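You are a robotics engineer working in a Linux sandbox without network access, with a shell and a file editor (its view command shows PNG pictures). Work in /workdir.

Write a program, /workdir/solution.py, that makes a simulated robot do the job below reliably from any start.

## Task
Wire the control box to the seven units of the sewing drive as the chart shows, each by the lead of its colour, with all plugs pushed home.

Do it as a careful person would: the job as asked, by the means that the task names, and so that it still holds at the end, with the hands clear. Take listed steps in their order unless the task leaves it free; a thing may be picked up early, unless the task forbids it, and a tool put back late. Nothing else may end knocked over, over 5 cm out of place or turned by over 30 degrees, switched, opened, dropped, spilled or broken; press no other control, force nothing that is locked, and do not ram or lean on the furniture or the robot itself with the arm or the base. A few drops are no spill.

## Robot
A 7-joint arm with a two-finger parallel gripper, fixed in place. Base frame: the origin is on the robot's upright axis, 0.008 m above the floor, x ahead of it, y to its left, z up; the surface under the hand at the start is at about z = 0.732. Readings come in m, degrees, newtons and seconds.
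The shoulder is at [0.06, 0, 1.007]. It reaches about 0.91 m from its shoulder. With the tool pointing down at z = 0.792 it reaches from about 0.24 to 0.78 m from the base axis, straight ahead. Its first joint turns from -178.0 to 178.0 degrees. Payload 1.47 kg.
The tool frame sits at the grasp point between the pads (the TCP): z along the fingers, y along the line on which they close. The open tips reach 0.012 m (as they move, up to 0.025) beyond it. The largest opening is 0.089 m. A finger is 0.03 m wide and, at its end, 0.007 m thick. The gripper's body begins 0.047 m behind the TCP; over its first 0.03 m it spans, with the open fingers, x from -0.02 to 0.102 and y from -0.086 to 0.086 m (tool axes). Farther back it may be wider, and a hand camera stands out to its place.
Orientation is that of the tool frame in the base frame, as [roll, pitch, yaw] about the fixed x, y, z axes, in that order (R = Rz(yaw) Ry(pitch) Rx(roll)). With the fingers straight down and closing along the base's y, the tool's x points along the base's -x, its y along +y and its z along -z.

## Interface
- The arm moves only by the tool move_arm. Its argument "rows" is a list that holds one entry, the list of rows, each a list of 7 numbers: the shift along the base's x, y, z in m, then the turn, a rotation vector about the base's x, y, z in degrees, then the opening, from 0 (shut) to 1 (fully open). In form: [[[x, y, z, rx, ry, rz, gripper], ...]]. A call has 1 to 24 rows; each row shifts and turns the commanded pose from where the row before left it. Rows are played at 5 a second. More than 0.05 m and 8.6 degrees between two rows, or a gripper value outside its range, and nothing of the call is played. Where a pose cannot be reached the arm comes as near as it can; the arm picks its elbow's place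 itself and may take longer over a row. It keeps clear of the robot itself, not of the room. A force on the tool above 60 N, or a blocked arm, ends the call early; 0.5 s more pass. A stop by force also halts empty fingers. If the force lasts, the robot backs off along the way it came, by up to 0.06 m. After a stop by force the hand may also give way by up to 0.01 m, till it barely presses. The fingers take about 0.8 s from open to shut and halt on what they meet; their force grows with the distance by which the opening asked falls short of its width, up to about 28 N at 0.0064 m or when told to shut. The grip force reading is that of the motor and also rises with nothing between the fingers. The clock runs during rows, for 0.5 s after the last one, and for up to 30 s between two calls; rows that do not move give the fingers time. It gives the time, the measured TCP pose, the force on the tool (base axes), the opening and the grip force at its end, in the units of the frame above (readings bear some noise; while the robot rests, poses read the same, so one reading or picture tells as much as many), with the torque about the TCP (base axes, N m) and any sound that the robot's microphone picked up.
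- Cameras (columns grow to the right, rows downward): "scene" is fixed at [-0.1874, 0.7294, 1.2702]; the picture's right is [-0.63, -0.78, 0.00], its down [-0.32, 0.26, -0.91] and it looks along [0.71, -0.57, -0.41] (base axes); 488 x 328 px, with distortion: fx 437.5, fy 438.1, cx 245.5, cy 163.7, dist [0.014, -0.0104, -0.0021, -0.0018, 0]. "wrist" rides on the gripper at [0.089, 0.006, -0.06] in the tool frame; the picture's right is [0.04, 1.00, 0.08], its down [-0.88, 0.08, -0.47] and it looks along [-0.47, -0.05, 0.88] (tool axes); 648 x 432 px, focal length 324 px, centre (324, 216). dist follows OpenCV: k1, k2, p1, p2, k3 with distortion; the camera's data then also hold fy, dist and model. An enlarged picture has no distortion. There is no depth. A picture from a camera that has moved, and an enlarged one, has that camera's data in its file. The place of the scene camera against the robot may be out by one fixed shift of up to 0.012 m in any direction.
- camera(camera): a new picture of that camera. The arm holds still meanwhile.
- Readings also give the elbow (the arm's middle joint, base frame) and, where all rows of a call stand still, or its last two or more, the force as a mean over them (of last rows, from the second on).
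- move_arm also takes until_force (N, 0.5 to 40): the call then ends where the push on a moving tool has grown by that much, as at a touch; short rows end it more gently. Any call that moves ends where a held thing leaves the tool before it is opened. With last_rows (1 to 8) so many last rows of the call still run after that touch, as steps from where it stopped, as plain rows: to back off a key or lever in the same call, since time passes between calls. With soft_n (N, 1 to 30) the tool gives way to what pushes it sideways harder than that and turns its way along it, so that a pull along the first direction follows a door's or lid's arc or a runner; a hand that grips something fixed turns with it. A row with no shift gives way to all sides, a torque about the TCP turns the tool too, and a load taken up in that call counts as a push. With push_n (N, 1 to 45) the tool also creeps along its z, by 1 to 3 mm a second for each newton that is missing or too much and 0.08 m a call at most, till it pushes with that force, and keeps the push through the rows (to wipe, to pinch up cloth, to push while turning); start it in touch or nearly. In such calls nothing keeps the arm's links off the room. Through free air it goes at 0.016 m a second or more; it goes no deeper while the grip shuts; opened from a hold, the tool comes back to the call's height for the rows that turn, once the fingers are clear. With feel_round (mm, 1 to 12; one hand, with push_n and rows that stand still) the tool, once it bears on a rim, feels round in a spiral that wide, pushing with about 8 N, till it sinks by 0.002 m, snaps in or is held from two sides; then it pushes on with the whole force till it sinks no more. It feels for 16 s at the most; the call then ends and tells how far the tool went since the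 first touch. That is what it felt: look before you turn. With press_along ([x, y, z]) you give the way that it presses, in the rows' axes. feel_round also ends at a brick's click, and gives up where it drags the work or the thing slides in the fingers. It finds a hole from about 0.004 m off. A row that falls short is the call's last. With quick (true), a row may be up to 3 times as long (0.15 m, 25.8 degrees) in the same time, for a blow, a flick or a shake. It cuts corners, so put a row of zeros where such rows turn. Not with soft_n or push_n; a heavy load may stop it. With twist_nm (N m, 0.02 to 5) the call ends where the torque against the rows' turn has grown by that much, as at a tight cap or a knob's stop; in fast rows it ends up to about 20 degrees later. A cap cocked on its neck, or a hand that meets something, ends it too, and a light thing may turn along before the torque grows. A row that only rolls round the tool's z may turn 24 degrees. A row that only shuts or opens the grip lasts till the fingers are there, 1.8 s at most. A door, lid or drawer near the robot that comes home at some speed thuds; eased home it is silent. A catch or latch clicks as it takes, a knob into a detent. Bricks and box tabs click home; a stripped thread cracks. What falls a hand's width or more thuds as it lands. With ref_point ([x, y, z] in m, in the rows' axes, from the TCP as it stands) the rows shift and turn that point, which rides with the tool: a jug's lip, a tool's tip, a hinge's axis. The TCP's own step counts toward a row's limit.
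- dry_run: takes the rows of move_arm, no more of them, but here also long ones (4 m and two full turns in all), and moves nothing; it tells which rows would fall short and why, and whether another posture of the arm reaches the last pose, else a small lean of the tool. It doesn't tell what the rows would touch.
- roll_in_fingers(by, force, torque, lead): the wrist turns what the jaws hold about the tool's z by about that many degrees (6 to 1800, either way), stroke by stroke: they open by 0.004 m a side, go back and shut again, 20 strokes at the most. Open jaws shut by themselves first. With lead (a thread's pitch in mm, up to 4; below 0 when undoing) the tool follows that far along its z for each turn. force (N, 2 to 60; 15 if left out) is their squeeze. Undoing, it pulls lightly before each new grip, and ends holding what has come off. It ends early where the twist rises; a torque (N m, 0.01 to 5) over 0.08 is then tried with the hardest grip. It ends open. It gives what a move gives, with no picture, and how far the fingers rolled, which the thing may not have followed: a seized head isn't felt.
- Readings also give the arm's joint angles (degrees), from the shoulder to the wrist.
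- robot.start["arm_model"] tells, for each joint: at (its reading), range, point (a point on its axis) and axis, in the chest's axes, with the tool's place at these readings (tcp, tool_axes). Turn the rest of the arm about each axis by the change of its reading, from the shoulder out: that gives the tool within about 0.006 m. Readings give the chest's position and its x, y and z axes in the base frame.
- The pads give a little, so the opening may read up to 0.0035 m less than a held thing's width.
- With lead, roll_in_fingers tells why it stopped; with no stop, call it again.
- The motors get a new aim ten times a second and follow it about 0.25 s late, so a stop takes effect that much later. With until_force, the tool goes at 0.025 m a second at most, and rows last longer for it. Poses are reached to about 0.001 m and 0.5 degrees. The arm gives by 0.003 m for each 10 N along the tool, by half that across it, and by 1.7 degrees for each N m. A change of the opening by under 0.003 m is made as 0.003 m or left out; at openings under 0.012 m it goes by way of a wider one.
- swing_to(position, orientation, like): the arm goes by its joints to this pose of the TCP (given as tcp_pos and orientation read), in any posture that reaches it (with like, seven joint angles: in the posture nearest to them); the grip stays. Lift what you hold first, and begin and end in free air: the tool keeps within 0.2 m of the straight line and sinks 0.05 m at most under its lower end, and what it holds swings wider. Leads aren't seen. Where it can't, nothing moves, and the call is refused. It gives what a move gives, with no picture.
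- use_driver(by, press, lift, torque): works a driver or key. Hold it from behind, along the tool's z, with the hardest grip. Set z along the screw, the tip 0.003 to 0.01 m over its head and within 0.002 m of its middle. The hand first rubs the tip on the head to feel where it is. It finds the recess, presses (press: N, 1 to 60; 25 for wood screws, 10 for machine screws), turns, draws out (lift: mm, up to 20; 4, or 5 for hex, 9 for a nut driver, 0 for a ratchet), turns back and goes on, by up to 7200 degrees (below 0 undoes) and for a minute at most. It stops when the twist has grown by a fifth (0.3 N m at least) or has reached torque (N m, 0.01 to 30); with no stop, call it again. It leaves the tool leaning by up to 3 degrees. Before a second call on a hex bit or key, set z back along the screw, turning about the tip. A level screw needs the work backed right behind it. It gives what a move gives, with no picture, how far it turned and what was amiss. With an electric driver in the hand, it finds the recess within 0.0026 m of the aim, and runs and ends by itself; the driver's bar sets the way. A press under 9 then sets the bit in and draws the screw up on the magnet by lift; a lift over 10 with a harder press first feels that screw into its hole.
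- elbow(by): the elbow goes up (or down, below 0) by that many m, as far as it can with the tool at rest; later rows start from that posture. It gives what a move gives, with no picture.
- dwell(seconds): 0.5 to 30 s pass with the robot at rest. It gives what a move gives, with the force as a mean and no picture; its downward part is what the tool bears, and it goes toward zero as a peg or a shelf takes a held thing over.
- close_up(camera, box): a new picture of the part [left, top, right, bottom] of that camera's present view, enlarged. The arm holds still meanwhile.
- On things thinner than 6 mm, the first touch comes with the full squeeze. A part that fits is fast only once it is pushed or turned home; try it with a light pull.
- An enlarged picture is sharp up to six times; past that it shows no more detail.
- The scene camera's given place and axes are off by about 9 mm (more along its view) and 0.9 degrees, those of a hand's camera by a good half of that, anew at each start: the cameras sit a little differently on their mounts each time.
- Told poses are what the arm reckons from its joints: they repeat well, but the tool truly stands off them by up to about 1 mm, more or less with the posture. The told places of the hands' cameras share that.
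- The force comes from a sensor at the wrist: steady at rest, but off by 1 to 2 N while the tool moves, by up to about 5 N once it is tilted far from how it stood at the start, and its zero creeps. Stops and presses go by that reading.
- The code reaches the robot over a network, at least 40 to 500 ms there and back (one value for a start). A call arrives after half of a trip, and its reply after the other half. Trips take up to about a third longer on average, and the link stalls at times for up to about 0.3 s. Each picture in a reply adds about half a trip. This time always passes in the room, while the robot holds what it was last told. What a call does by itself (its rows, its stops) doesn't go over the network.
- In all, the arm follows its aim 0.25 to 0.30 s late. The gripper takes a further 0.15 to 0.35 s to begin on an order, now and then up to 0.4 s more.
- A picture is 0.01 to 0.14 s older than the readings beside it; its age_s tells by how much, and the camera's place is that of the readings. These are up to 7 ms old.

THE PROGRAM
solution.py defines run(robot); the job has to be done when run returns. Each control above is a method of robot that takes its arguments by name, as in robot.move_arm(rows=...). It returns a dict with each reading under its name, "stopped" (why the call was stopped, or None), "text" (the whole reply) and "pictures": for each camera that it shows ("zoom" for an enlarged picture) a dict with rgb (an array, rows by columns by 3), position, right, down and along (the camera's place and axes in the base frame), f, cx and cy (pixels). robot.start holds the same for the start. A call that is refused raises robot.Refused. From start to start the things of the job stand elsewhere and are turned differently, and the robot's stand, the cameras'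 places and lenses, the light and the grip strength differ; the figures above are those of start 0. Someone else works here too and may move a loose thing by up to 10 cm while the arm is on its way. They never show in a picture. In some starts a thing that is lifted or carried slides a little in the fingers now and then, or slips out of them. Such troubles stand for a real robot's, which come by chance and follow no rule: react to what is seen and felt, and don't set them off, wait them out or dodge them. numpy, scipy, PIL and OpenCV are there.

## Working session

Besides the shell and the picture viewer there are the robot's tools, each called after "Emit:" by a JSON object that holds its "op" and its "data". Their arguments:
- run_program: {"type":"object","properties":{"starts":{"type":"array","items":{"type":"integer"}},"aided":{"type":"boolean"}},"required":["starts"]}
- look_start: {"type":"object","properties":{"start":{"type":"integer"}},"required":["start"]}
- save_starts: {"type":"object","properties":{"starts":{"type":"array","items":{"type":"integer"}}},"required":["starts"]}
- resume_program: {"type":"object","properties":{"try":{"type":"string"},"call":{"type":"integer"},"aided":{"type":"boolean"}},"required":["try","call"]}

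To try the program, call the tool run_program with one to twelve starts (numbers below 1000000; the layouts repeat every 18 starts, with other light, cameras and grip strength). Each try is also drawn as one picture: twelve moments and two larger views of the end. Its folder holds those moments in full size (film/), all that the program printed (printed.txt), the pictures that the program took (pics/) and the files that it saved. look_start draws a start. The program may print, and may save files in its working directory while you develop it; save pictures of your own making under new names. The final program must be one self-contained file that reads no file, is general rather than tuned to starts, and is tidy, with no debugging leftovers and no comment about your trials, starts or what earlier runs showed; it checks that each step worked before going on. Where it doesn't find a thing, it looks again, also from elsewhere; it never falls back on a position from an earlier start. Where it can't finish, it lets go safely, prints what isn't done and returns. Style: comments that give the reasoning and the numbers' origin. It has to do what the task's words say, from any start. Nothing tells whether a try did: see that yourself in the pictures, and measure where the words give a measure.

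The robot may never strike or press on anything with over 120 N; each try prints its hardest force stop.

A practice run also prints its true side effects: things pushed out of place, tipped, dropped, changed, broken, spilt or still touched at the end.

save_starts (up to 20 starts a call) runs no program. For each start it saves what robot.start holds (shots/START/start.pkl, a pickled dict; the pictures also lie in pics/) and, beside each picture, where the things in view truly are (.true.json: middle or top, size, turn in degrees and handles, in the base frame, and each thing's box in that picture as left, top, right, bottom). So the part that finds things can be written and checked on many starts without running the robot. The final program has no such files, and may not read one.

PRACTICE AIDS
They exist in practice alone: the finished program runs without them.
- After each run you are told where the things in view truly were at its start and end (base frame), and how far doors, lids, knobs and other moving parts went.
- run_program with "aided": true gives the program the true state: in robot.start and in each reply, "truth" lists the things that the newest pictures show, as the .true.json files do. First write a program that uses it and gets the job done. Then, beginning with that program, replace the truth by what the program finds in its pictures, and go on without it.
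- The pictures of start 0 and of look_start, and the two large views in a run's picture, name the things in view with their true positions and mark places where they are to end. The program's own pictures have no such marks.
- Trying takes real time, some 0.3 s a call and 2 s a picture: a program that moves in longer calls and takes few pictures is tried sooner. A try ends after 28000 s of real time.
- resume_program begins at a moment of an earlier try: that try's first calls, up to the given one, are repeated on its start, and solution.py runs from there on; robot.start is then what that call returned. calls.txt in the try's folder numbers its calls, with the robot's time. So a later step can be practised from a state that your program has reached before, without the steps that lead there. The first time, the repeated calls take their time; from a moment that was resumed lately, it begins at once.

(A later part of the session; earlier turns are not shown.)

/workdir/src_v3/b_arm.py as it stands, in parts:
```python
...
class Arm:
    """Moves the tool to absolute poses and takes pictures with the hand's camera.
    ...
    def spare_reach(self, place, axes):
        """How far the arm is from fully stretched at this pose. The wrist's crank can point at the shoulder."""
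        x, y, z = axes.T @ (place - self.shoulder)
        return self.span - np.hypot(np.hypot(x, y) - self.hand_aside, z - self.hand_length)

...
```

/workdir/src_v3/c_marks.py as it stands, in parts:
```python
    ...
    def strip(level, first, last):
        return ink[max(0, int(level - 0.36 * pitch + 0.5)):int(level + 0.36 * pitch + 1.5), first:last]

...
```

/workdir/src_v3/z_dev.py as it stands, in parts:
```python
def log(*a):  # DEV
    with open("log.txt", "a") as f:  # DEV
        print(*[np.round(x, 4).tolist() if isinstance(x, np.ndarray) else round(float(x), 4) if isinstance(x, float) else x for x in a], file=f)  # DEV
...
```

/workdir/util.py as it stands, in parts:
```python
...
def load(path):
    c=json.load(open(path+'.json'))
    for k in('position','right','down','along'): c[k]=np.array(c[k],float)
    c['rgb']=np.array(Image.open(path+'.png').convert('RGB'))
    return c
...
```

```bash
cd /workdir && grep -h '^take 0 -\?28 ' runs/02[012]_*/log.txt | awk '{print $8}' | sort | uniq -c | tr '\n' ';'; echo; python3 - <<'EOF'
import glob,re
rows=[]
for r in sorted(glob.glob('runs/022_start*')):
    L=[l.strip() for l in open(r+'/log.txt') if l.startswith(('plan','by body','by cord','spread','take','TURN','plug in','RESULT','CARRY','HELD','close','====='))]
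    for i,l in enumerate(L):
        if l.startswith('take'):
            j=i-1;sp=[]
            while L[j].startswith('spread'): sp.insert(0,L[j].split()[1]);j-=1
            t=l.split()
            if L[j].startswith('plan'):
                m=re.search(r'\((\d+), (-?\d+), (\d+)\) (\d+)',L[j])
                if int(m[3])>0 or sp:
                    k=i+1;res=[]
                    while k<len(L) and not L[k].startswith(('close','=====')): res.append(L[k].split()[0]+(L[k].split()[-1] if L[k].startswith('RES') else ''));k+=1
                    rows.append(('direct',int(m[3]),r[-2:],m[1],m[2],m[4],sp,t[5],t[7],t[9],res))
            elif L[j].startswith('by body'):
                b=L[j].split();rows.append(('body',int(b[3]),r[-2:],b[4],t[1],t[2],t[3],sp,t[5],t[7],t[9]))
for x in sorted(rows): print(*x)
EOF
```

```text
     17 0.0;      1 0.0012;      1 0.0041;      1 0.0044;      1 0.0084;      1 0.0116;      3 0.0137;     13 0.014;     10 0.0143;      1 0.0144;      1 0.0165;
body 0 10 0.02 0 0 False [] 0.0005 0.0148 0.0147
body 0 11 -0.016 0 -16 False [] -0.0 0.0151 0.0138
body 0 11 0.0 0 0 False [] 0.0009 0.0107 0.0111
body 0 13 0.014 0 0 False [] 0.0006 0.0112 0.0114
body 0 13 0.014 0 0 False [] 0.0006 0.0112 0.0114
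body 0 13 0.014 0 0 False [] 0.0007 0.0115 0.0114
body 0 13 0.02 0 0 False [] 0.0007 0.0112 0.0114
body 0 14 0.0 0 -20 False [] -0.0001 0.011 0.0114
body 0 14 0.008 0 0 False [] 0.0005 0.0144 0.0143
body 0 16 0.008 0 0 False [] 0.0009 0.0113 0.0114
body 0 17 0.0 30 -24 False [] -0.0004 0.0 0.0115
body 0 t0 0.0 0 -12 False [] 0.0004 0.0152 0.0144
body 0 t0 0.0 0 -24 False [] 0.0002 0.0 0.0144
body 0 t0 0.0 30 24 False [] 0.0002 0.0152 0.0144
body 0 t3 0.0 0 -24 False [] -0.0 0.0112 0.0115
body 0 t3 0.0 0 0 False [] 0.0005 0.0164 0.0143
body 0 t3 0.0 0 0 False [] 0.0006 0.018 0.0143
body 0 t3 0.0 0 0 False [] 0.0007 0.018 0.0143
body 0 t9 0.0 0 0 False [] 0.0007 0.0116 0.0117
body 0 t9 0.008 0 0 False [] 0.0006 0.015 0.0145
body 2 15 -0.016 0 0 False [] 0.0004 0.0112 0.0113
body 2 16 0.014 0 0 False [] 0.001 0.0113 0.0114
body 4 t5 0.008 0 0 False [] 0.0003 0.0139 0.014
body 4 t5 0.02 0 0 False [] 0.0003 0.0145 0.014
body 4 t6 0.02 0 0 False [] 0.0006 0.014 0.0138
body 5 14 0.0 0 0 False [] 0.0005 0.0144 0.0143
body 15 15 0.02 0 0 True [] 0.0049 0.0152 0.0139
body 16 t0 0.0 0 -8 False [] 0.0007 0.0115 0.0115
body 18 13 0.0 0 0 True [] 0.0051 0.0112 0.0114
body 23 17 0.02 0 0 True [] 0.0053 0.0108 0.0115
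body 26 t6 0.02 0 0 True [] 0.0047 0.014 0.0138
body 37 t0 -0.016 0 0 True ['0.0073', '0.0083'] 0.0046 0.0115 0.0115
body 49 16 0.02 0 0 True [] 0.0048 0.0113 0.0114
body 58 t3 -0.016 0 0 True [] 0.0388 0.0 0.0115
body 99 17 0.02 0 0 True [] 0.0052 0.0112 0.0115
body 104 13 0.02 0 0 True [] 0.0053 0.0144 0.0142
body 107 t5 -0.016 0 0 True [] 0.0052 0.0112 0.0113
body 109 t9 0.0 0 0 True [] 0.0045 0.0116 0.0117
body 116 t0 0.0 0 0 True [] 0.0052 0.0144 0.0116
body 117 t5 0.0 0 0 True [] 0.0057 0.0119 0.0113
body 124 t9 0.008 30 16 False [] 0.0002 0.0024 0.0117
body 143 15 0.0 0 0 True [] 0.0054 0.0108 0.0112
body 154 13 -0.016 0 0 True [] 0.005 0.0112 0.0114
body 159 t9 0.02 0 0 True [] 0.079 0.0037 0.0117
body 160 14 0.02 0 0 True [] 0.0045 0.011 0.0114
body 194 t5 0.02 0 0 True [] 0.0051 0.0116 0.0113
body 211 t9 -0.016 0 0 True [] 0.0068 0.015 0.0145
body 237 t9 -0.016 0 0 True [] 0.0046 0.0116 0.0117
body 264 t9 0.008 0 0 True [] 0.0059 0.0112 0.0117
body 295 t9 0.0 0 0 True [] 0.005 0.015 0.0145
body 306 17 0.0 0 0 True [] 0.0052 0.0144 0.0143
direct 2 17 7 0 0 [] 0.0003 0.0144 0.0143 ['plug', 'RESULTTrue']
direct 3 15 7 0 0 [] 0.0003 0.0112 0.0112 ['plug', 'RESULTTrue']
direct 3 t5 7 0 1 [] 0.0006 0.0112 0.0113 ['plug', 'RESULTTrue']
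direct 4 10 7 0 0 [] 0.0005 0.0148 0.0147 ['plug', 'RESULTTrue']
direct 10 14 7 0 0 ['0.0045', '0.004'] 0.0038 0.0144 0.0143 []
direct 10 t9 7 0 3 [] 0.0008 0.0116 0.0117 ['plug', 'RESULTTrue']
direct 11 13 7 0 12 [] 0.0006 0.0115 0.0114 ['plug', 'RESULTTrue']
direct 16 10 17 0 0 [] 0.0005 0.0115 0.0118 ['plug', 'RESULTTrue']
direct 16 t3 7 0 0 ['0.0049', '0.004'] 0.0041 0.0148 0.0143 []
direct 20 11 7 0 0 [] 0.0019 0.0113 0.0111 ['plug', 'RESULTTrue']
direct 21 13 7 0 0 [] 0.0006 0.0144 0.0142 ['plug', 'RESULTTrue']
direct 27 15 7 0 0 [] 0.0005 0.0112 0.0112 ['plug', 'RESULTTrue']
direct 30 11 7 0 0 [] 0.0007 0.0113 0.0111 ['plug']
direct 36 16 7 0 0 ['0.0044', '0.0099'] 0.0106 0.0 0.0114 []
direct 36 17 7 0 0 [] 0.0003 0.0116 0.0115 ['plug', 'RESULTTrue']
direct 38 t9 7 0 0 ['0.011', '0.0079'] 0.0071 0.0 0.0117 []
direct 40 t6 7 0 0 [] 0.0005 0.014 0.0138 ['plug', 'RESULTTrue']
direct 41 t3 7 -12 0 [] -0.0 0.0112 0.0115 ['plug', 'RESULTTrue']
direct 48 t5 7 0 0 ['0.004', '0.0027'] 0.0021 0.0112 0.0113 ['plug', 'RESULTTrue']
direct 55 t0 7 0 0 [] 0.0009 0.0115 0.0115 ['plug', 'RESULTTrue']
direct 56 t6 7 0 0 [] 0.0005 0.0112 0.0111 ['plug']
direct 57 16 7 0 0 [] 0.0009 0.0113 0.0114 ['plug', 'RESULTTrue']
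direct 57 t9 7 0 0 ['0.003', '0.003'] 0.0028 0.015 0.0145 []
direct 59 t9 7 0 0 ['0.0044'] 0.0007 0.015 0.0145 ['plug', 'RESULTTrue']
direct 61 t0 7 -8 1 ['0.0036', '0.0043'] 0.009 0.0 0.0115 []
direct 64 t5 7 0 0 [] 0.0018 0.0112 0.0113 ['plug', 'RESULTTrue']
direct 64 t9 7 0 0 ['0.003', '0.0027'] 0.0023 0.0153 0.0145 ['plug', 'RESULTTrue']
direct 66 11 7 0 0 ['0.0031', '0.0096'] 0.0093 0.0 0.0111 []
direct 69 t9 7 0 0 ['0.0042', '0.0043'] 0.0041 0.015 0.0145 []
direct 78 t9 7 0 0 ['0.0067', '0.0075'] 0.0074 0.015 0.0145 []
direct 83 15 7 0 1 ['0.0021', '0.0021'] 0.0019 0.0156 0.0139 []
direct 84 15 7 0 0 ['0.0025', '0.0022'] 0.0023 0.0144 0.0139 ['plug', 'RESULTTrue']
direct 90 17 7 0 0 [] 0.0002 0.0144 0.0143 ['plug', 'RESULTTrue']
direct 94 t5 7 0 0 [] 0.0006 0.0112 0.0113 ['plug', 'RESULTTrue']
direct 100 16 7 0 2 ['0.002', '0.0032'] 0.0035 0.0113 0.0114 []
direct 103 11 7 0 0 ['0.0025'] 0.0017 0.0139 0.0138 ['plug', 'RESULTTrue']
direct 104 t0 7 0 0 ['0.0026'] 0.0011 0.0115 0.0115 ['plug', 'RESULTTrue']
direct 104 t9 7 0 0 ['0.0032', '0.0027'] 0.0021 0.015 0.0145 ['plug']
direct 108 11 7 0 0 ['0.0023', '0.0044'] 0.0006 0.0113 0.0111 ['plug', 'RESULTTrue']
direct 119 13 7 0 2 ['0.0036', '0.0038'] 0.0087 0.0 0.0114 []
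direct 119 t5 7 0 0 [] 0.0018 0.0145 0.014 ['plug', 'RESULTTrue']
direct 119 t6 7 0 0 ['0.0021', '0.0025'] 0.0034 0.014 0.0138 []
direct 120 t6 7 0 0 [] 0.0005 0.014 0.0138 ['plug', 'RESULTTrue']
direct 121 t6 7 0 0 [] 0.0004 0.0112 0.0111 ['plug', 'RESULTTrue']
direct 122 t6 7 0 0 ['0.0021', '0.0037'] 0.0041 0.014 0.0138 []
direct 128 t9 7 0 2 ['0.0023', '0.004'] 0.0043 0.0112 0.0117 []
direct 130 14 7 0 0 ['0.003', '0.0041'] 0.01 0.0 0.0143 []
direct 130 17 7 0 0 [] 0.0004 0.0116 0.0115 ['plug']
direct 131 t9 7 0 1 ['0.0023', '0.0035'] 0.0038 0.0116 0.0117 []
direct 133 14 7 0 0 ['0.0026', '0.0036'] 0.0042 0.0144 0.0143 []
direct 135 17 7 0 0 ['0.0035', '0.0029'] 0.0034 0.0104 0.0115 []
direct 137 t3 7 16 1 [] 0.0 0.0112 0.0115 ['plug', 'RESULTTrue']
direct 137 t9 7 0 2 ['0.0026', '0.0033'] 0.0032 0.0116 0.0117 []
direct 140 17 7 0 0 [] 0.0008 0.0116 0.0115 ['plug', 'RESULTTrue']
direct 142 t3 7 0 0 ['0.004', '0.0042'] 0.0004 0.0116 0.0115 ['plug', 'RESULTTrue']
direct 147 t6 7 0 1 ['0.0027'] 0.0018 0.0112 0.0111 ['plug', 'RESULTTrue']
direct 150 t3 7 0 0 ['0.0043'] 0.0009 0.0144 0.0143 ['plug', 'RESULTTrue']
direct 152 17 7 0 0 ['0.0067', '0.0038'] 0.0033 0.0 0.0115 []
direct 154 14 7 8 13 ['0.0033', '0.0039'] 0.0002 0.011 0.0114 ['plug', 'RESULTTrue']
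direct 155 t6 7 0 0 [] 0.0006 0.0112 0.0111 ['plug', 'RESULTTrue']
direct 168 t5 7 0 2 ['0.0108', '0.0081'] 0.0064 0.0139 0.014 []
direct 186 t5 7 0 0 ['0.0031', '0.0024'] 0.0011 0.0145 0.014 ['plug', 'RESULTTrue']
direct 187 t0 7 0 5 ['0.0057', '0.0041'] 0.0061 0.0 0.0115 []
direct 196 t9 7 0 17 ['0.004', '0.0027'] 0.0005 0.0116 0.0117 ['plug', 'RESULTTrue']
direct 203 15 7 0 18 ['0.0057', '0.0033'] 0.0028 0.0108 0.0112 []
direct 207 10 7 0 1 [] 0.0009 0.0121 0.0118 ['plug', 'RESULTTrue']
direct 208 10 7 0 0 ['0.0082'] 0.0006 0.0115 0.0118 ['plug', 'RESULTTrue']
direct 208 14 7 -4 9 ['0.0022'] 0.0003 0.0118 0.0114 ['plug', 'RESULTTrue']
direct 212 14 7 0 1 ['0.0065', '0.0118'] 0.0136 0.0 0.0143 []
direct 230 17 7 0 18 [] 0.0016 0.0116 0.0115 ['plug', 'CARRY', 'CARRY']
```

```bash
cd /workdir; for k in 5 3; do echo "#### $k"; grep -v '^    \|^stock\|^seated\|^truth\|^profile\|^held\|^adjust\|^circle\|^box\|^chart' runs/022_start$k/log.txt | python3 -c "
import sys
T=sys.stdin.read().split('===== ')[1:]
for b in T:
    L=b.strip().split('\n')
    if len(L)>5 or 'True' not in L[-1]: print('==',L[0]); print('\n'.join('  '+l[:130] for l in L[1:]))
    else: print('ok',L[0])
"; done | head -190
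```

```text
#### 5
== 68.9 port 4 red
  close red [([0.1169, 0.0132, 0.006], 85, 0.96, '')]
  plan 7 False None 0
  by cord [-0.0437, 0.0459, 0.0022] [-0.0131, 0.2196, 0.0] [-0.034, 0.1013, 0.006] -59.9924 -0.0256 0.0204
  spread 0.0021
  take 0 -12 False height -0.0 width 0.002 wanted 0.0075
  close red [([0.0112, 0.1308, 0.006], 14, 0.97, '')]
  plan 7 False (7, 0, 94) 0
  take 7 0 False height 0.0006 width 0.0112 wanted 0.0113
  plug in port 4 red [0.021, -0.0, 0.0254] 7 0.0
  RESULT port 4 red True
== 188.4 the unit for port 4 red
  close red [([-0.2902, 0.0769, 0.006], -28, 0.95, '')]
  plan 7 False (7, 0, 3) 1
  take 7 0 False height 0.0006 width 0.0112 wanted 0.0113
  plug in the unit for port 4 red [0.02, 0.0, 0.0241] 7 0.0
  RESULT the unit for port 4 red True
== 262.5 the unit for port 6 orange
  close orange [([-0.1257, 0.0638, 0.006], -64, 0.97, '')]
  plan 7 False (7, 0, 0) 0
  take 7 0 False height 0.0003 width 0.0112 wanted 0.0113
  plug in the unit for port 6 orange [0.0206, -0.0, 0.024] 7 0.0
  RESULT the unit for port 6 orange True
== 341.9 port 6 orange
  close orange [([0.2586, 0.1434, 0.006], 86, 0.96, '')]
  plan 7 False (7, 0, 64) 0
  take 7 0 False height 0.0018 width 0.0112 wanted 0.0113
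  plug in port 6 orange [0.0211, 0.0, 0.0254] 7 0.0
  RESULT port 6 orange True
== 425.3 the unit for port 2 green
  close green [([0.2214, 0.0949, 0.006], 103, 0.93, '')]
  plan 7 False (7, 0, 155) 21
  by cord [0.1757, 0.0876, 0.0022] [0.0626, 0.1252, 0.0] [0.22, 0.17, 0.006] -60.0 0.023 0.0016
  take 0 0 False height 0.0003 width 0.0033 wanted 0.0075
  close green [([0.2565, 0.1678, 0.006], 30, 0.99, '')]
  plan 7 False (7, 0, 0) 0
  take 7 0 False height 0.0005 width 0.0112 wanted 0.0113
  plug in the unit for port 2 green [0.0203, -0.0, 0.024] 7 0.0
  RESULT the unit for port 2 green True
== 540.7 port 2 green
  close green [([-0.1742, 0.0907, 0.006], -49, 0.78, '')]
  plan 7 False (7, 0, 238) 57
  by cord [-0.0475, 0.1576, 0.0022] [0.0179, 0.0358, 0.0] [-0.1487, 0.112, 0.006] 46.0315 -0.0027 0.0084
  take 0 0 False height 0.0004 width 0.0033 wanted 0.0075
  HELD FAST 0.0033
  close green [([-0.1711, 0.1161, 0.006], -48, 0.56, '')]
  plan 7 False (7, 0, 158) 108
  by cord [0.0823, 0.1617, 0.0022] [0.1198, 0.0072, 0.0] [-0.0623, 0.1511, 0.006] 4.9762 -0.002 0.0144
  take 0 0 False height 0.0003 width 0.0 wanted 0.0075
  close green [([-0.1703, 0.1163, 0.006], -49, 0.52, '')]
  plan 7 False (7, 0, 173) 111
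  by body 147.0 107 -0.016 [-0.1147, 0.0987, 0.006] -20.0 0.0192
  take 0 0 True height 0.0052 width 0.0112 wanted 0.0113
  close green []
  close green []
== 645.2 the unit for port 1 blue
  close blue [([0.3252, 0.0896, 0.006], 87, 1.0, '')]
  plan 13 False (13, 0, 0) 0
  take 13 0 False height 0.0005 width 0.0139 wanted 0.014
  plug in the unit for port 1 blue [0.0197, 0.0, 0.0276] 13 0.0
  RESULT the unit for port 1 blue True
== 726.6 port 2 green
  close green [([-0.158, 0.1178, 0.006], -74, 0.94, '')]
  plan 7 False (7, 0, 268) 27
  by cord [0.0597, 0.1344, 0.0022] [0.0599, 0.0036, 0.0] [-0.1239, 0.1355, 0.006] 21.9025 -0.0044 0.0144
  take 0 0 False height 0.0003 width 0.0036 wanted 0.0075
  close green []
  close green []
== 775.5 port 1 blue
  close blue [([-0.0631, 0.1879, 0.006], -104, 0.83, '')]
  plan 7 False (7, 0, 168) 2
  spread 0.0108
  spread 0.0081
  take 7 0 False height 0.0064 width 0.0139 wanted 0.014
  close blue [([-0.0648, 0.1901, 0.006], -107, 0.88, '')]
  plan 7 False (7, 0, 175) 2
  by body 54.0 4 0.02 [-0.0589, 0.1049, 0.006] 60.0 0.0169
  take 0 0 False height 0.0003 width 0.0145 wanted 0.014
  close blue [([-0.0625, 0.127, 0.006], -50, 0.98, '')]
  plan 7 False (7, 0, 318) 0
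  by cord [0.0499, 0.1646, 0.0022] [0.1708, 0.0569, 0.0] [0.1014, 0.1839, 0.006] 23.9949 0.0117 0.0128
  spread 0.0074
  spread 0.0054
  take 0 0 False height 0.0038 width 0.0026 wanted 0.0075
  close blue []
  close blue []
== 918.2 port 2 green
  close green [([-0.1596, 0.1184, 0.006], -92, 0.76, '')]
  plan 7 False (7, 0, 130) 51
  by body 117 117 0.0 [-0.1679, 0.1786, 0.006] -20.0 0.0263
  take 0 0 True height 0.0057 width 0.0119 wanted 0.0113
  HELD FAST 0.0116
  close green [([-0.1657, 0.1272, 0.006], -87, 0.76, '')]
  plan 7 False (7, 0, 153) 47
  by cord [0.1467, 0.1246, 0.0022] [0.0449, -0.0398, 0.0] [-0.1238, 0.1378, 0.006] -0.9762 -0.006 0.0472
  spread 0.0039
  spread 0.0036
  take 0 0 False height 0.0005 width 0.0026 wanted 0.0075
  close green [([-0.1307, 0.1107, 0.006], -71, 0.99, '')]
  plan 7 False (7, 0, 320) 0
  by body 244.0 194 0.02 [-0.1506, 0.1673, 0.006] -20.0 0.0262
  take 0 0 True height 0.0051 width 0.0116 wanted 0.0113
  close green [([-0.1549, 0.1645, 0.006], -106, 0.98, '')]
  plan 7 False (7, 0, 48) 0
  spread 0.004
  spread 0.0027
  take 7 0 False height 0.0021 width 0.0112 wanted 0.0113
  plug in port 2 green [0.0199, 0.0, 0.0259] 7 0.0
  RESULT port 2 green True
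== 1136.9 port 1 blue
  close blue []
  close blue []
== 1165.9 port 1 blue
  close blue []
  close blue []
== 1188.3 the unit for port 7 purple
  close purple [([-0.0413, 0.1613, 0.006], -141, 0.98, '')]
  plan 7 False (7, 0, 538) 0
  by body 24.0 4 0.008 [-0.118, 0.1759, 0.006] 20.0 0.0247
  take 0 0 False height 0.0003 width 0.0139 wanted 0.014
  close purple [([-0.1199, 0.1768, 0.006], -118, 1.0, '')]
  plan 7 False (7, 0, 0) 0
  take 7 0 False height 0.0005 width 0.0145 wanted 0.014
  plug in the unit for port 7 purple [0.0197, -0.0, 0.0239] 7 0.0
  RESULT the unit for port 7 purple True
== 1308.8 port 1 blue
  close blue [([-0.0535, 0.1516, 0.006], -99, 0.68, '')]
  plan 7 False (7, 0, 186) 0
  spread 0.0031
  spread 0.0024
  take 7 0 False height 0.0011 width 0.0145 wanted 0.014
  plug in port 1 blue [0.0208, -0.0, 0.025] 7 0.0
  RESULT port 1 blue True
== 1507.6 port 7 purple
  close purple [([-0.0104, 0.2429, 0.006], 110, 1.0, '')]
  plan 7 False (7, 0, 119) 0
  take 7 0 False height 0.0018 width 0.0145 wanted 0.014
  plug in port 7 purple [0.0202, 0.0, 0.0265] 7 0.0
  RESULT port 7 purple True
== 1587.0 the unit for port 3 yellow
  close yellow [([0.3904, 0.2346, 0.006], 90, 0.99, '')]
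  plan 7 False (7, 0, 0) 0
  take 7 0 False height 0.0006 width 0.0112 wanted 0.0113
  plug in the unit for port 3 yellow [0.0201, 0.0, 0.0241] 7 0.0
  RESULT the unit for port 3 yellow True
== 1678.6 port 3 yellow
  close yellow [([-0.1308, 0.2288, 0.006], -89, 0.99, '')]
  plan 7 False (7, 0, 0) 0
  take 7 0 False height 0.0004 width 0.0112 wanted 0.0113
  plug in port 3 yellow [0.0194, 0.0, 0.0238] 7 0.0
ok 1752.4 port 3 yellow
== 1812.0 the unit for port 5 white
  close white [([-0.3437, 0.2402, 0.006], -72, 1.06, '')]
  plan 7 False (7, 0, 0) 0
  take 7 0 False height 0.0004 width 0.0112 wanted 0.0113
  plug in the unit for port 5 white [0.0201, -0.0, 0.024] 7 0.0
  RESULT the unit for port 5 white True
== 1891.5 port 5 white
  close white [([0.0498, 0.2897, 0.006], 109, 1.05, '')]
  plan 7 False (7, 0, 0) 0
  take 7 0 False height 0.0003 width 0.0112 wanted 0.0113
  plug in port 5 white [0.0205, -0.0, 0.024] 7 0.0
  RESULT port 5 white True
#### 3
== 63.1 the unit for port 4 red
  close red [([-0.2732, 0.039, 0.006], -90, 0.94, '')]
  plan 7 False (7, 16, 137) 1
  take 7 16 False height 0.0 width 0.0112 wanted 0.0115
  plug in the unit for port 4 red [0.0206, 0.0, 0.027] 7 0.0
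  RESULT the unit for port 4 red True
== 130.1 port 4 red
  close red [([0.1664, 0.0425, 0.006], 70, 0.92, '')]
  plan 7 False (7, -12, 41) 0
  take 7 -12 False height -0.0 width 0.0112 wanted 0.0115
  plug in port 4 red [0.0199, 0.0, 0.0262] 7 0.0
  RESULT port 4 red True
== 202.2 the unit for port 2 green
  close green [([0.1183, 0.0264, 0.006], 90, 0.91, '')]
  plan 7 False None 0
  by body 72 0 0.0 [0.1088, 0.0865, 0.006] 0.0 0.023
  take 0 -24 False height -0.0 width 0.0112 wanted 0.0115
  close green [([0.1085, 0.0875, 0.006], 90, 0.91, '')]
  plan 7 False (7, 0, 0) 0
  take 7 0 False height 0.0007 width 0.0116 wanted 0.0115
  plug in the unit for port 2 green [0.0203, -0.0, 0.024] 7 0.0
  RESULT the unit for port 2 green True
== 304.3 port 2 green
  close green [([-0.2513, 0.0526, 0.006], -77, 0.82, '')]
  plan 7 False None 40
```

```bash
cd /workdir && grep -ho 'stopped in row [0-9]*: .\{0,40\}' runs/0[12]*/log.txt | sed 's/row [0-9]*/row/' | cut -c1-46 | sort | uniq -c; grep -h 'stopped' runs/022_start{0,5,11,17}/log.txt | grep -v 'changed b' | cut -c1-330; grep -c 'out of reach' runs/022*/log.txt; grep -h 'out of reach' runs/022*/log.txt | cut -c1-400 | head; python3 - <<'EOF'
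import glob,re,numpy as np
# force changes across unguarded moves with an open hand
for r in sorted(glob.glob('/workdir/runs/02[12]_start*')):
    prev=None;out=[]
    for l in open(r+'/log.txt'):
        m=re.match(r'    mv ([\d.]+) (\[.*?\]) (\[.*?\]) F (\[.*?\]) M .*? w ([\d.]+)',l)
        if not m: continue
        p,F=np.array(eval(m[2])),np.array(eval(m[4]))
        if prev is not None and 'until' not in l and np.linalg.norm(p-prev[0])>.012 and np.linalg.norm(F-prev[1])>3.5 and np.linalg.norm(F)>np.linalg.norm(prev[1]): out.append((m[1],round(np.linalg.norm(F-prev[1]),1),round(p[2],2)))
        prev=p,F
    print(r[-11:],out)
EOF
```

```text
     20 stopped in row: it sank and bears again, or is
      2 stopped in row: the arm was blocked (arm near 
      2 stopped in row: the arm was blocked; the comma
   2043 stopped in row: the force on the tool changed 
     11 stopped in row: the force on the tool passed i
     18 stopped in row: the held thing left the tool; 
    mv 669.0 [0.4527, 0.0461, 0.7658] [-152.0, 0.0, 3.1] F [-0.2, 1.1, 1.1] M [-0.04, 0.07, 0.04] w 0.0 [13, 14, -17, 139, 50, 44, -49]  stopped in row 2: the held thing left the tool; th 
    mv 947.7 [0.4545, -0.0183, 0.811] [-179.2, 0.0, -100.0] F [0.6, -0.7, -0.3] M [0.03, 0.05, 0.02] w 0.0112 [0, 2, -3, 145, 0, 33, 98] {'until_force': 16} stopped in row 2: the held thing left the tool; th 
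    mv 1368.5 [-0.1284, 0.5114, 0.7765] [-180.0, -7.2, -175.8] F [-0.5, -1.2, 0.7] M [0.13, -0.07, -0.02] w 0.018 [91, 30, 19, 113, -4, 37, -74]  stopped in row 2: the held thing left the tool; th 
    mv 90.5 [0.6049, -0.1416, 0.7677] [152.9, -27.2, 34.4] F [0.0, 0.0, 0.5] M [-0.01, 0.01, 0.01] w 0.0 [-12, 31, -4, 135, -7, -24, -35]  stopped in row 2: the held thing left the tool; th 
    mv 1080.9 [0.4203, -0.0893, 0.7972] [-179.8, 0.1, 71.2] F [-0.2, -0.2, 0.0] M [0.06, -0.02, 0.0] w 0.0 [-22, 0, 8, 149, 0, 31, -85] {'until_force': 8} stopped in row 2: the held thing left the tool; th 
    mv 1184.2 [0.4228, -0.2292, 0.7692] [179.7, -7.4, -6.1] F [-0.4, -0.2, 1.1] M [0.07, 0.0, 0.0] w 0.0 [-18, 12, -14, 143, 18, 19, -41]  stopped in row 2: the held thing left the tool; th 
runs/022_start0/log.txt:0
runs/022_start10/log.txt:6
runs/022_start11/log.txt:2
runs/022_start13/log.txt:8
runs/022_start14/log.txt:0
runs/022_start15/log.txt:4
runs/022_start16/log.txt:2
runs/022_start17/log.txt:5
runs/022_start3/log.txt:4
runs/022_start5/log.txt:5
runs/022_start6/log.txt:6
runs/022_start9/log.txt:1
    mv 26.4 [0.5565, 0.4626, 1.0002] [-179.9, 0.0, -19.6] F [0.3, -0.3, -0.1] M [0.05, 0.03, 0.01] w 0.0887 [47, 61, -27, 18, 24, 102, 58]   {'out of reach, approached as far as the arm can': 'row 10 (row 10: the arm is stretched; short by 0.008 m and 4.0 degrees)'}
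    mv 27.9 [0.5572, 0.4615, 1.0015] [-179.8, 0.0, -20.5] F [-0.2, -0.1, -0.3] M [0.01, -0.05, 0.0] w 0.0887 [48, 60, -27, 20, 24, 101, 59]   {'out of reach, approached as far as the arm can': 'row 1 (row 1: the arm is stretched; short by 0.009 m and 4.0 degrees)'}
    mv 525.2 [0.2342, 0.7125, 0.8891] [179.9, -5.8, 41.9] F [-0.4, -0.3, -0.3] M [0.03, -0.09, 0.01] w 0.0216 [76, 70, 5, 21, -9, 84, 37]   {'out of reach, approached as far as the arm can': 'row 2 (row 2: the arm is stretched; short by 0.012 m and 6.0 degrees)'}
    mv 526.4 [0.2344, 0.7112, 0.8901] [-179.8, -5.3, 42.0] F [-0.2, 0.2, -0.6] M [-0.03, -0.04, -0.02] w 0.0216 [76, 69, 5, 22, -8, 84, 36]   {'out of reach, approached as far as the arm can': 'row 1 (row 1: the arm is stretched; short by 0.012 m and 5.0 degrees)'}
    mv 973.7 [0.7697, 0.1266, 0.8918] [180.0, -2.5, 42.1] F [-0.4, -0.1, -0.5] M [0.02, -0.05, -0.01] w 0.0216 [7, 67, 13, 26, -11, 86, -30]   {'out of reach, approached as far as the arm can': 'row 1 (row 1: the arm is stretched; short by 0.009 m and 3.0 degrees)'}
    mv 975.0 [0.7686, 0.1254, 0.8926] [-179.9, -2.3, 42.1] F [0.2, 0.4, 0.1] M [-0.07, 0.01, 0.0] w 0.0216 [6, 67, 13, 26, -11, 86, -30]   {'out of reach, approached as far as the arm can': 'row 1 (row 1: the arm is stretched; short by 0.009 m and 2.0 degrees)'}
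    mv 136.1 [0.0135, 0.7541, 0.8919] [-179.9, -13.8, 49.7] F [-0.2, 0.0, 0.1] M [-0.01, -0.04, -0.01] w 0.0209 [98, 69, -8, 25, -3, 76, 47]   {'out of reach, approached as far as the arm can': 'row 2 (row 2: the arm is stretched; short by 0.008 m and 7.0 degrees)'}
    mv 137.3 [0.0134, 0.7533, 0.893] [-179.6, -13.4, 49.6] F [0.0, 0.3, 0.0] M [-0.06, 0.0, 0.0] w 0.0209 [98, 68, -7, 27, -3, 76, 47]   {'out of reach, approached as far as the arm can': 'row 1 (row 1: the arm is stretched; short by 0.009 m and 6.0 degrees)'}
    mv 17.5 [0.3617, 0.6271, 0.9901] [176.8, 5.4, 149.5] F [0.0, -0.4, -0.2] M [0.07, 0.01, 0.02] w 0.0889 [68, 60, -8, 23, 1, 95, -85]   {'out of reach, approached as far as the arm can': 'row 15 (row 15: the arm is stretched; short by 0.008 m and 3.0 degrees)'}
    mv 18.5 [0.3626, 0.6252, 0.9901] [177.0, 5.1, 148.4] F [0.0, -0.4, 0.1] M [0.07, 0.0, 0.01] w 0.0889 [68, 60, -8, 23, 1, 95, -84]   {'out of reach, approached as far as the arm can': 'row 1 (row 1: the arm is stretched; short by 0.011 m and 4.0 degrees)'}
/021_start1 []
021_start10 []
021_start12 []
021_start13 []
/021_start2 []
/021_start3 []
/021_start4 []
/021_start5 []
/021_start7 []
/021_start8 []
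/022_start0 []
022_start10 []
022_start11 []
022_start13 []
022_start14 []
022_start15 []
022_start16 []
022_start17 []
/022_start3 []
/022_start5 []
/022_start6 []
/022_start9 [('2099.5', np.float64(8.3), np.float64(0.88)), ('2103.8', np.float64(12.7), np.float64(0.87)), ('2144.8', np.float64(11.1), np.float64(0.9))]
```

```bash
cd /workdir && cat > t32.py <<'EOF'
exec(open('dev.py').read())
import re
st=pickle.load(open(sorted(glob.glob('shots/*/start.pkl'))[0],'rb'))
class R: start=st
arm=Arm(R)
for r in sorted(glob.glob('/workdir/runs/02[12]_start*')):
    for l in open(r+'/log.txt'):
        m=re.match(r'    mv ([\d.]+) (\[.*?\]) (\[.*?\]) F (\[.*?\]) M .*? w ([\d.]+) (\[.*?\])',l)
        if m and 'out of reach' in l and float(m[1])>60:
            p=np.array(eval(m[2]));A=Rotation.from_euler('xyz',eval(m[3]),degrees=True).as_matrix()
            print(r[-11:],m[1],p,m[3],m[5],m[6],round(arm.spare_reach(p,A),4),l.split(': ',1)[1][-75:].strip())
EOF
python3 t32.py | cut -c1-210
```

```text
/021_start1 186.1 [0.6012 0.6089 0.8823] [-158.9, -13.0, -12.8] 0.0244 [56, 71, -28, 32, 30, 57, 51] 0.0024 'row 3 (row 3: the arm is stretched; short by 0.003 m and 5.0 degrees)'}
/021_start1 187.2 [0.6003 0.6077 0.8829] [-159.7, -12.5, -12.1] 0.0244 [53, 74, -25, 23, 26, 61, 53] 0.0004 'row 1 (row 1: the arm is stretched; short by 0.004 m and 5.0 degrees)'}
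/021_start1 1418.2 [0.6062 0.5139 0.8832] [-171.1, -2.3, -6.9] 0.0179 [44, 70, -12, 23, 16, 79, 46] 0.0002 'row 2 (row 2: the arm is stretched; short by 0.006 m and 4.0 degrees)'}
/021_start1 1419.3 [0.6052 0.5134 0.8837] [-171.2, -2.3, -6.8] 0.0179 [44, 74, -12, 17, 16, 82, 46] 0.0008 'row 1 (row 1: the arm is stretched; short by 0.007 m and 4.0 degrees)'}
021_start10 1229.4 [0.2342 0.7107 0.8878] [179.9, -5.3, 41.9] 0.0216 [79, 69, -6, 24, 3, 83, 34] -0.0001 'row 2 (row 2: the arm is stretched; short by 0.012 m and 5.0 degrees)'}
021_start10 1230.5 [0.2343 0.7095 0.888 ] [-179.9, -4.9, 41.9] 0.0216 [78, 68, -6, 24, 3, 83, 34] 0.0 'row 1 (row 1: the arm is stretched; short by 0.013 m and 5.0 degrees)'}
021_start10 1344.3 [0.7399 0.0804 1.0214] [179.7, -3.5, 42.0] 0.0216 [5, 56, 6, 25, -3, 97, -34] 0.0001 'row 1 (row 1: the arm is stretched; short by 0.0 m and 3.0 degrees)'}
021_start10 1345.5 [0.7388 0.0806 1.0214] [179.9, -3.4, 42.0] 0.022 [5, 55, 6, 25, -3, 97, -34] 0.0002 'row 1 (row 1: the arm is stretched; short by 0.001 m and 4.0 degrees)'}
021_start12 1046.8 [0.1727 0.784  0.8792] [-179.9, -25.3, 40.6] 0.0209 [92, 70, -21, 30, 2, 63, 47] 0.0013 'row 2 (row 2: the arm is stretched; short by 0.004 m and 5.0 degrees)'}
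021_start12 1047.8 [0.1718 0.784  0.8798] [-179.9, -24.8, 40.7] 0.0209 [91, 73, -20, 24, 2, 66, 47] 0.0001 'row 1 (row 1: the arm is stretched; short by 0.005 m and 6.0 degrees)'}
021_start12 1297.9 [0.2515 0.713  0.8796] [-176.3, -4.9, 40.2] 0.018 [74, 64, 4, 34, -4, 76, 36] 0.003 'row 1 (row 1: the arm is stretched; short by 0.006 m and 2.0 degrees)'}
021_start12 1298.8 [0.2518 0.7127 0.88  ] [-176.1, -4.4, 40.2] 0.018 [73, 65, 4, 32, -4, 77, 35] 0.0018 'row 1 (row 1: the arm is stretched; short by 0.017 m and 6.0 degrees)'}
021_start13 925.1 [0.137  0.7711 0.8911] [-180.0, -19.0, 45.1] 0.0212 [90, 72, -13, 21, 0, 73, 43] 0.0004 'row 3 (row 3: the arm is stretched; short by 0.005 m and 6.0 degrees)'}
021_start13 926.4 [0.137  0.7701 0.8914] [-179.9, -18.5, 45.0] 0.0212 [90, 73, -13, 20, 0, 74, 43] -0.0 'row 1 (row 1: the arm is stretched; short by 0.005 m and 6.0 degrees)'}
021_start13 1495.3 [0.2212 0.7076 0.8926] [179.9, -3.9, 44.5] 0.0184 [78, 68, -2, 24, 0, 85, 33] 0.0 'row 1 (row 1: the arm is stretched; short by 0.015 m and 4.0 degrees)'}
021_start13 1496.3 [0.2204 0.7063 0.8913] [179.7, -3.6, 44.5] 0.0184 [78, 67, -2, 25, 0, 85, 33] 0.0001 'row 1 (row 1: the arm is stretched; short by 0.013 m and 4.0 degrees)'}
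/021_start2 453.6 [0.6723 0.382  0.8962] [-179.9, -3.2, -5.3] 0.0216 [33, 71, -2, 18, 0, 89, 38] 0.0006 'row 2 (row 2: the arm is stretched; short by 0.011 m and 3.0 degrees)'}
/021_start2 454.4 [0.6721 0.382  0.8963] [-180.0, -3.2, -5.3] 0.0216 [33, 71, -2, 18, 0, 89, 38] 0.0004 'row 1 (row 1: the arm is stretched; short by 0.011 m and 3.0 degrees)'}
/021_start3 1009.0 [0.5905 0.5293 0.8809] [-179.7, -11.4, -0.4] 0.0212 [50, 74, -19, 18, 10, 81, 46] 0.0004 'row 2 (row 2: the arm is stretched; short by 0.008 m and 5.0 degrees)'}
/021_start3 1009.9 [0.5898 0.5289 0.8813] [-179.9, -11.1, -0.3] 0.0212 [51, 71, -19, 23, 10, 79, 45] -0.0003 'row 1 (row 1: the arm is stretched; short by 0.008 m and 5.0 degrees)'}
/021_start5 829.1 [0.587  0.5095 0.8848] [-179.6, -6.7, -3.2] 0.0211 [45, 74, 4, 14, -8, 87, 49] 0.0014 'row 2 (row 2: the arm is stretched; short by 0.003 m and 2.0 degrees)'}
/021_start5 830.1 [0.5864 0.5083 0.8841] [180.0, -6.2, -3.2] 0.0211 [45, 71, 4, 21, -8, 85, 50] 0.0 'row 1 (row 1: the arm is stretched; short by 0.01 m and 6.0 degrees)'}
/021_start7 785.7 [0.5716 0.5524 0.8826] [-179.9, -12.5, 3.4] 0.0211 [55, 70, -23, 26, 13, 77, 43] 0.0003 'row 2 (row 2: the arm is stretched; short by 0.007 m and 6.0 degrees)'}
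/021_start7 786.5 [0.5709 0.5516 0.8825] [-179.8, -12.0, 3.3] 0.0211 [55, 69, -23, 27, 13, 77, 43] 0.0001 'row 1 (row 1: the arm is stretched; short by 0.008 m and 6.0 degrees)'}
/021_start8 570.8 [0.0906 0.7493 0.8872] [-179.8, -10.7, 49.2] 0.0213 [93, 71, -17, 21, 9, 80, 38] 0.0002 'row 2 (row 2: the arm is stretched; short by 0.008 m and 5.0 degrees)'}
/021_start8 571.8 [0.0897 0.748  0.8865] [180.0, -10.5, 49.3] 0.0213 [93, 72, -17, 20, 9, 81, 38] 0.0004 'row 1 (row 1: the arm is stretched; short by 0.007 m and 5.0 degrees)'}
022_start10 525.2 [0.2342 0.7125 0.8891] [179.9, -5.8, 41.9] 0.0216 [76, 70, 5, 21, -9, 84, 37] -0.0003 'row 2 (row 2: the arm is stretched; short by 0.012 m and 6.0 degrees)'}
022_start10 526.4 [0.2344 0.7112 0.8901] [-179.8, -5.3, 42.0] 0.0216 [76, 69, 5, 22, -8, 84, 36] -0.0003 'row 1 (row 1: the arm is stretched; short by 0.012 m and 5.0 degrees)'}
022_start10 973.7 [0.7697 0.1266 0.8918] [180.0, -2.5, 42.1] 0.0216 [7, 67, 13, 26, -11, 86, -30] 0.0001 'row 1 (row 1: the arm is stretched; short by 0.009 m and 3.0 degrees)'}
022_start10 975.0 [0.7686 0.1254 0.8926] [-179.9, -2.3, 42.1] 0.0216 [6, 67, 13, 26, -11, 86, -30] 0.0002 'row 1 (row 1: the arm is stretched; short by 0.009 m and 2.0 degrees)'}
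022_start11 136.1 [0.0135 0.7541 0.8919] [-179.9, -13.8, 49.7] 0.0209 [98, 69, -8, 25, -3, 76, 47] 0.0 'row 2 (row 2: the arm is stretched; short by 0.008 m and 7.0 degrees)'}
022_start11 137.3 [0.0134 0.7533 0.893 ] [-179.6, -13.4, 49.6] 0.0209 [98, 68, -7, 27, -3, 76, 47] 0.0003 'row 1 (row 1: the arm is stretched; short by 0.009 m and 6.0 degrees)'}
022_start13 995.6 [0.1378 0.771  0.8913] [-179.9, -19.0, 44.5] 0.0212 [89, 71, -7, 24, -6, 72, 45] 0.0002 'row 3 (row 3: the arm is stretched; short by 0.006 m and 6.0 degrees)'}
022_start13 996.6 [0.137  0.7694 0.8904] [180.0, -18.5, 44.5] 0.0212 [89, 71, -7, 23, -6, 73, 44] 0.0001 'row 1 (row 1: the arm is stretched; short by 0.005 m and 6.0 degrees)'}
022_start13 1314.1 [0.2204 0.7083 0.8916] [-179.7, -3.7, 44.8] 0.0184 [79, 70, -8, 21, 5, 86, 32] 0.0 'row 1 (row 1: the arm is stretched; short by 0.015 m and 4.0 degrees)'}
022_start13 1315.2 [0.22   0.7069 0.892 ] [-179.8, -3.5, 44.7] 0.0184 [79, 71, -8, 19, 6, 87, 32] 0.0003 'row 1 (row 1: the arm is stretched; short by 0.014 m and 3.0 degrees)'}
022_start16 919.9 [0.6805 0.3707 0.8989] [-179.7, -3.4, -5.1] 0.0212 [30, 67, 8, 24, -9, 86, 38] 0.0004 'row 2 (row 2: the arm is stretched; short by 0.011 m and 3.0 degrees)'}
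022_start16 920.8 [0.6804 0.3706 0.899 ] [-179.8, -3.4, -5.1] 0.0212 [30, 67, 8, 24, -9, 86, 38] 0.0002 'row 1 (row 1: the arm is stretched; short by 0.012 m and 3.0 degrees)'}
/022_start3 1106.7 [0.5889 0.5315 0.8848] [-179.9, -12.3, -0.6] 0.0212 [51, 67, -11, 29, 2, 76, 48] 0.0011 'row 2 (row 2: the arm is stretched; short by 0.006 m and 5.0 degrees)'}
/022_start3 1107.6 [0.5882 0.5308 0.8838] [-179.8, -11.5, -0.6] 0.0212 [50, 68, -11, 27, 2, 77, 47] 0.0002 'row 1 (row 1: the arm is stretched; short by 0.007 m and 6.0 degrees)'}
/022_start5 713.0 [0.5889 0.5091 0.8827] [179.8, -7.1, -3.3] 0.0211 [49, 69, -16, 24, 10, 82, 46] -0.0001 'row 2 (row 2: the arm is stretched; short by 0.013 m and 7.0 degrees)'}
/022_start5 714.0 [0.5876 0.5088 0.8833] [179.7, -6.9, -3.3] 0.0211 [49, 69, -16, 25, 10, 82, 46] 0.0 'row 1 (row 1: the arm is stretched; short by 0.006 m and 3.0 degrees)'}
/022_start6 285.9 [0.2962 0.6892 0.8882] [-180.0, -4.3, 39.2] 0.0208 [75, 70, -16, 21, 13, 86, 30] 0.0 'row 2 (row 2: the arm is stretched; short by 0.013 m and 4.0 degrees)'}
/022_start6 286.9 [0.2957 0.6882 0.889 ] [-179.7, -3.9, 39.1] 0.0208 [74, 70, -15, 21, 13, 86, 30] 0.0001 'row 1 (row 1: the arm is stretched; short by 0.012 m and 4.0 degrees)'}
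/022_start6 942.7 [0.7912 0.0738 0.8873] [-180.0, -6.0, 38.8] 0.0208 [2, 68, 11, 26, -7, 82, -32] 0.0001 'row 2 (row 2: the arm is stretched; short by 0.012 m and 5.0 degrees)'}
/022_start6 943.7 [0.7912 0.0733 0.8873] [180.0, -6.0, 38.7] 0.0208 [2, 68, 11, 26, -7, 82, -32] 0.0001 'row 1 (row 1: the arm is stretched; short by 0.014 m and 6.0 degrees)'}
/022_start9 2120.8 [0.4687 0.1358 0.8501] [175.7, -12.4, 52.7] 0.0184 [12, -3, 6, 146, 9, 24, -42] 0.3388 hort by 0.0 m and 3.0 degrees)", 'stops so far': '4, the hardest at 97 N'}
```

```bash
cd /workdir && python3 - <<'EOF'
import glob,re,collections
import numpy as np
S=collections.defaultdict(list);N=[]
for r in sorted(glob.glob('runs/022_start*')):
    for l in open(r+'/log.txt'):
        m=re.match(r'(seated(?:no)?) (.*) (\w+) (\[.*\])',l)
        if m:
            f=eval(m[4])
            if f:
                b=max(f)
                if m[1]=='seated': S[m[3]].append((*b,r[-2:]))
                elif m[2]!='port 3': N.append((b[0],m[3],m[2],r[-2:]))
for c,v in S.items():
    a=np.array([x[:2] for x in v]);print(c,len(v),np.percentile(a[:,0],[0,2,50]),np.percentile(a[:,1],[0,2,50,100]),min(v))
print(sorted(N)[-12:])
# sliding force before the snap
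for r in sorted(glob.glob('runs/022_start*')):
    out=[]
    for l in open(r+'/log.txt'):
        if l.startswith('profile') and 'S' in l:
            P=re.findall(r'(-?[\d.]+):(-?\d+)\([^)]*\)(S?)',l)
            pre=[int(f) for g,f,s in P if not s]
            out.append(max(pre,default=0))
    print(r,out)
EOF
```

```text
blue 248 [0.76   0.7794 0.98  ] [-0.5  0.   1.   2.5] (0.76, -0.5, 't0')
green 343 [0.85 0.87 0.93] [-1.5 -1.   0.   1.5] (0.85, -0.5, 't5')
purple 144 [0.71   0.7486 0.89  ] [-1.  -0.5  1.   2.5] (0.71, -0.0, 't6')
orange 339 [0.64   0.6976 0.93  ] [-2.1   -1.696 -0.5    1.5  ] (0.64, -1.5, '14')
red 295 [0.86 0.93 0.96] [-1.9 -1.5 -0.5  1.5] (0.86, -0.0, '14')
white 74 [1.01   1.0446 1.12  ] [-1.  -0.5  0.5  2. ] (1.01, 1.6, '15')
yellow 99 [0.75   0.7988 0.91  ] [-2.  -2.   0.   1.5] (0.75, -1.5, 't5')
[(0.16, 'white', 'port 5', 't5'), (0.16, 'white', 'port 5', 't5'), (0.16, 'white', 'port 5', 't9'), (0.16, 'white', 'port 5', 't9'), (0.17, 'white', 'port 5', 't9'), (0.18, 'white', 'port 5', 't5'), (0.18, 'white', 'port 5', 't9'), (0.18, 'white', 'port 5', 't9'), (0.19, 'white', 'port 5', 't3'), (0.19, 'white', 'port 5', 't9'), (0.2, 'white', 'port 5', '17'), (0.22, 'blue', 'port 1', '15')]
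runs/022_start0 [11, 9, 10, 13, 9, 9, 13, 10, 9, 10, 9, 10, 9, 9]
runs/022_start10 [15, 0, 10, 10, 10, 14, 6, 9, 12, 9, 11, 6, 14, 9]
runs/022_start11 [11, 12, 8, 16, 15, 9, 20, 12, 13, 12, 15, 10, 11, 11]
runs/022_start13 [14, 19, 18, 10, 12, 10, 19, 15, 11, 17, 11, 13, 17, 11]
runs/022_start14 [29, 24, 18, 19, 25, 18, 26, 20, 19, 17, 18, 0, 0, 22, 21]
runs/022_start15 [22, 19, 21, 22, 19, 18, 18, 19, 15, 0, 0, 23, 16, 0, 0]
runs/022_start16 [14, 23, 21, 21, 0, 0, 19, 22, 23, 16, 17, 19, 20, 18, 21]
runs/022_start17 [9, 9, 12, 9, 9, 24, 9, 9, 9, 10, 10, 9, 9, 9]
runs/022_start3 [20, 20, 18, 14, 19, 20, 20, 16, 17, 14, 21, 30, 20, 23]
runs/022_start5 [18, 21, 24, 21, 20, 16, 19, 18, 34, 14, 18, 28, 20, 19]
runs/022_start6 [19, 16, 20, 14, 19, 15, 21, 14, 10, 18, 13, 10, 19, 18]
runs/022_start9 [5, 6, 4, 7, 8, 0, 0, 0, 4, 5, 5, 15, 11, 5, 6]
```

```bash
cd /workdir && grep -h -v '^    \|^truth' runs/022_start{14,15,16}/log.txt | grep -B1 -A4 '^REAR' | sed 's/([^)]*)//g' | cut -c1-330
```

```text
profile 6.2:5 6.0:8 5.9:9 5.3:12 5.2:12 4.3:16 4.0:17 3.6:19 3.3:20 2.9:23 2.8:27 2.2:28 2.1:30 1.9:34 1.9:32 1.8:35 1.8:36 1.7:35 [0.9, 1.7, 1.3]
REAR PUSH
regrip 0.0084 [0.1, 0.5, 0.21]
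profile 11.7:0 9.2:0 8.1:0 6.7:0 5.4:-0 3.3:0 2.3:0 2.1:3 2.0:5 2.0:5 [0.3, 2.0, 0.3]
profile 2.1:7 2.0:11 1.9:12 1.7:15 1.6:18 0.3:17 -1.4:17S -1.4:20S -1.4:22S -1.7:24S [0.7, -1.7, 1.0]
RESULT port 3 yellow True
--
profile 7.3:7 6.9:9 6.5:12 5.9:14 5.3:16 4.9:18 4.8:19 4.7:20 4.0:21 4.0:24 3.9:27 1.8:25 1.8:30 1.6:32 1.6:33 1.5:33 1.4:36 1.3:36 1.3:35 [0.1, 1.3, 1.0]
REAR PUSH
regrip 0.0087 [-0.01, 0.31, 0.14]
profile 11.5:-0S 9.8:-0S 8.2:0S 6.9:-0S 5.7:-0S 4.0:0S 2.4:-0S 0.4:-0S -0.1:2S -0.2:4S [0.3, -0.2, -0.2]
profile -0.1:8S -0.1:11S -0.3:12S -0.3:15S -0.4:17S -0.5:18S [-0.0, -0.5, 0.1]
RESULT the unit for port 3 yellow True
--
profile 6.6:7 6.3:9 5.8:11 5.2:13 5.0:14 4.5:15 4.0:17 3.5:18 3.0:20 3.0:21 2.9:24 2.8:25 1.5:25 1.4:28 1.4:31 1.3:32 1.2:34 1.1:36 1.0:35 1.0:35 [-0.3, 1.0, 0.1]
REAR PUSH
regrip 0.0085 [2.58, 0.07, -0.02]
profile 10.9:-1S 8.9:0S 6.9:-0S 6.3:0S 4.5:-1S 3.1:-0S 1.5:-0S -0.3:-0S -0.7:2S -0.8:4S [0.9, -0.8, -1.3]
profile -1.0:6S -1.1:7S -1.1:10S -1.2:12S -1.4:14S -1.5:15S -1.5:17S -2.4:17S -2.4:19S [0.3, -2.4, -0.7]
RESULT the unit for port 3 yellow True
--
profile 8.3:9 7.9:10 7.6:14 7.5:16 6.7:16 6.6:18 5.7:21 5.7:21 5.6:23 4.1:24 4.0:27 4.0:29 2.6:29 2.5:31 2.4:34 2.4:33 2.3:36 2.3:36 2.3:35 [-0.2, 2.3, -1.1]
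REAR PUSH
regrip 0.0085 [1.18, -1.28, -1.04]
profile 9.6:-1S 8.3:0S 7.3:1S 6.6:3S [-1.3, 6.6, -4.0]
profile 6.5:5S 6.2:8S 6.1:10S 5.9:13S 5.5:16S 5.4:17S 5.2:19S [-1.8, 5.2, -6.3]
RESULT port 7 purple True
--
profile 8.4:7 8.1:9 7.5:11 7.1:13 6.6:15 6.2:16 5.9:19 5.4:21 5.4:23 3.5:22 3.5:24 3.4:28 3.4:30 3.2:33 3.2:33 3.1:36 3.0:35 3.0:35 [-0.6, 3.0, 0.6]
REAR PUSH
regrip 0.0085 [0.64, -0.24, -0.08]
profile 10.0:-1S 9.1:-0S 7.5:-1S 6.2:-1S 4.5:-0S 3.3:0S 2.2:2S 0.8:2S 0.3:3S 0.3:4S [-1.7, 0.3, -1.3]
profile 0.5:9S 0.4:12S 0.3:13S 0.2:16S 0.1:18S [-1.0, 0.1, -0.8]
RESULT the unit for port 3 yellow True
```

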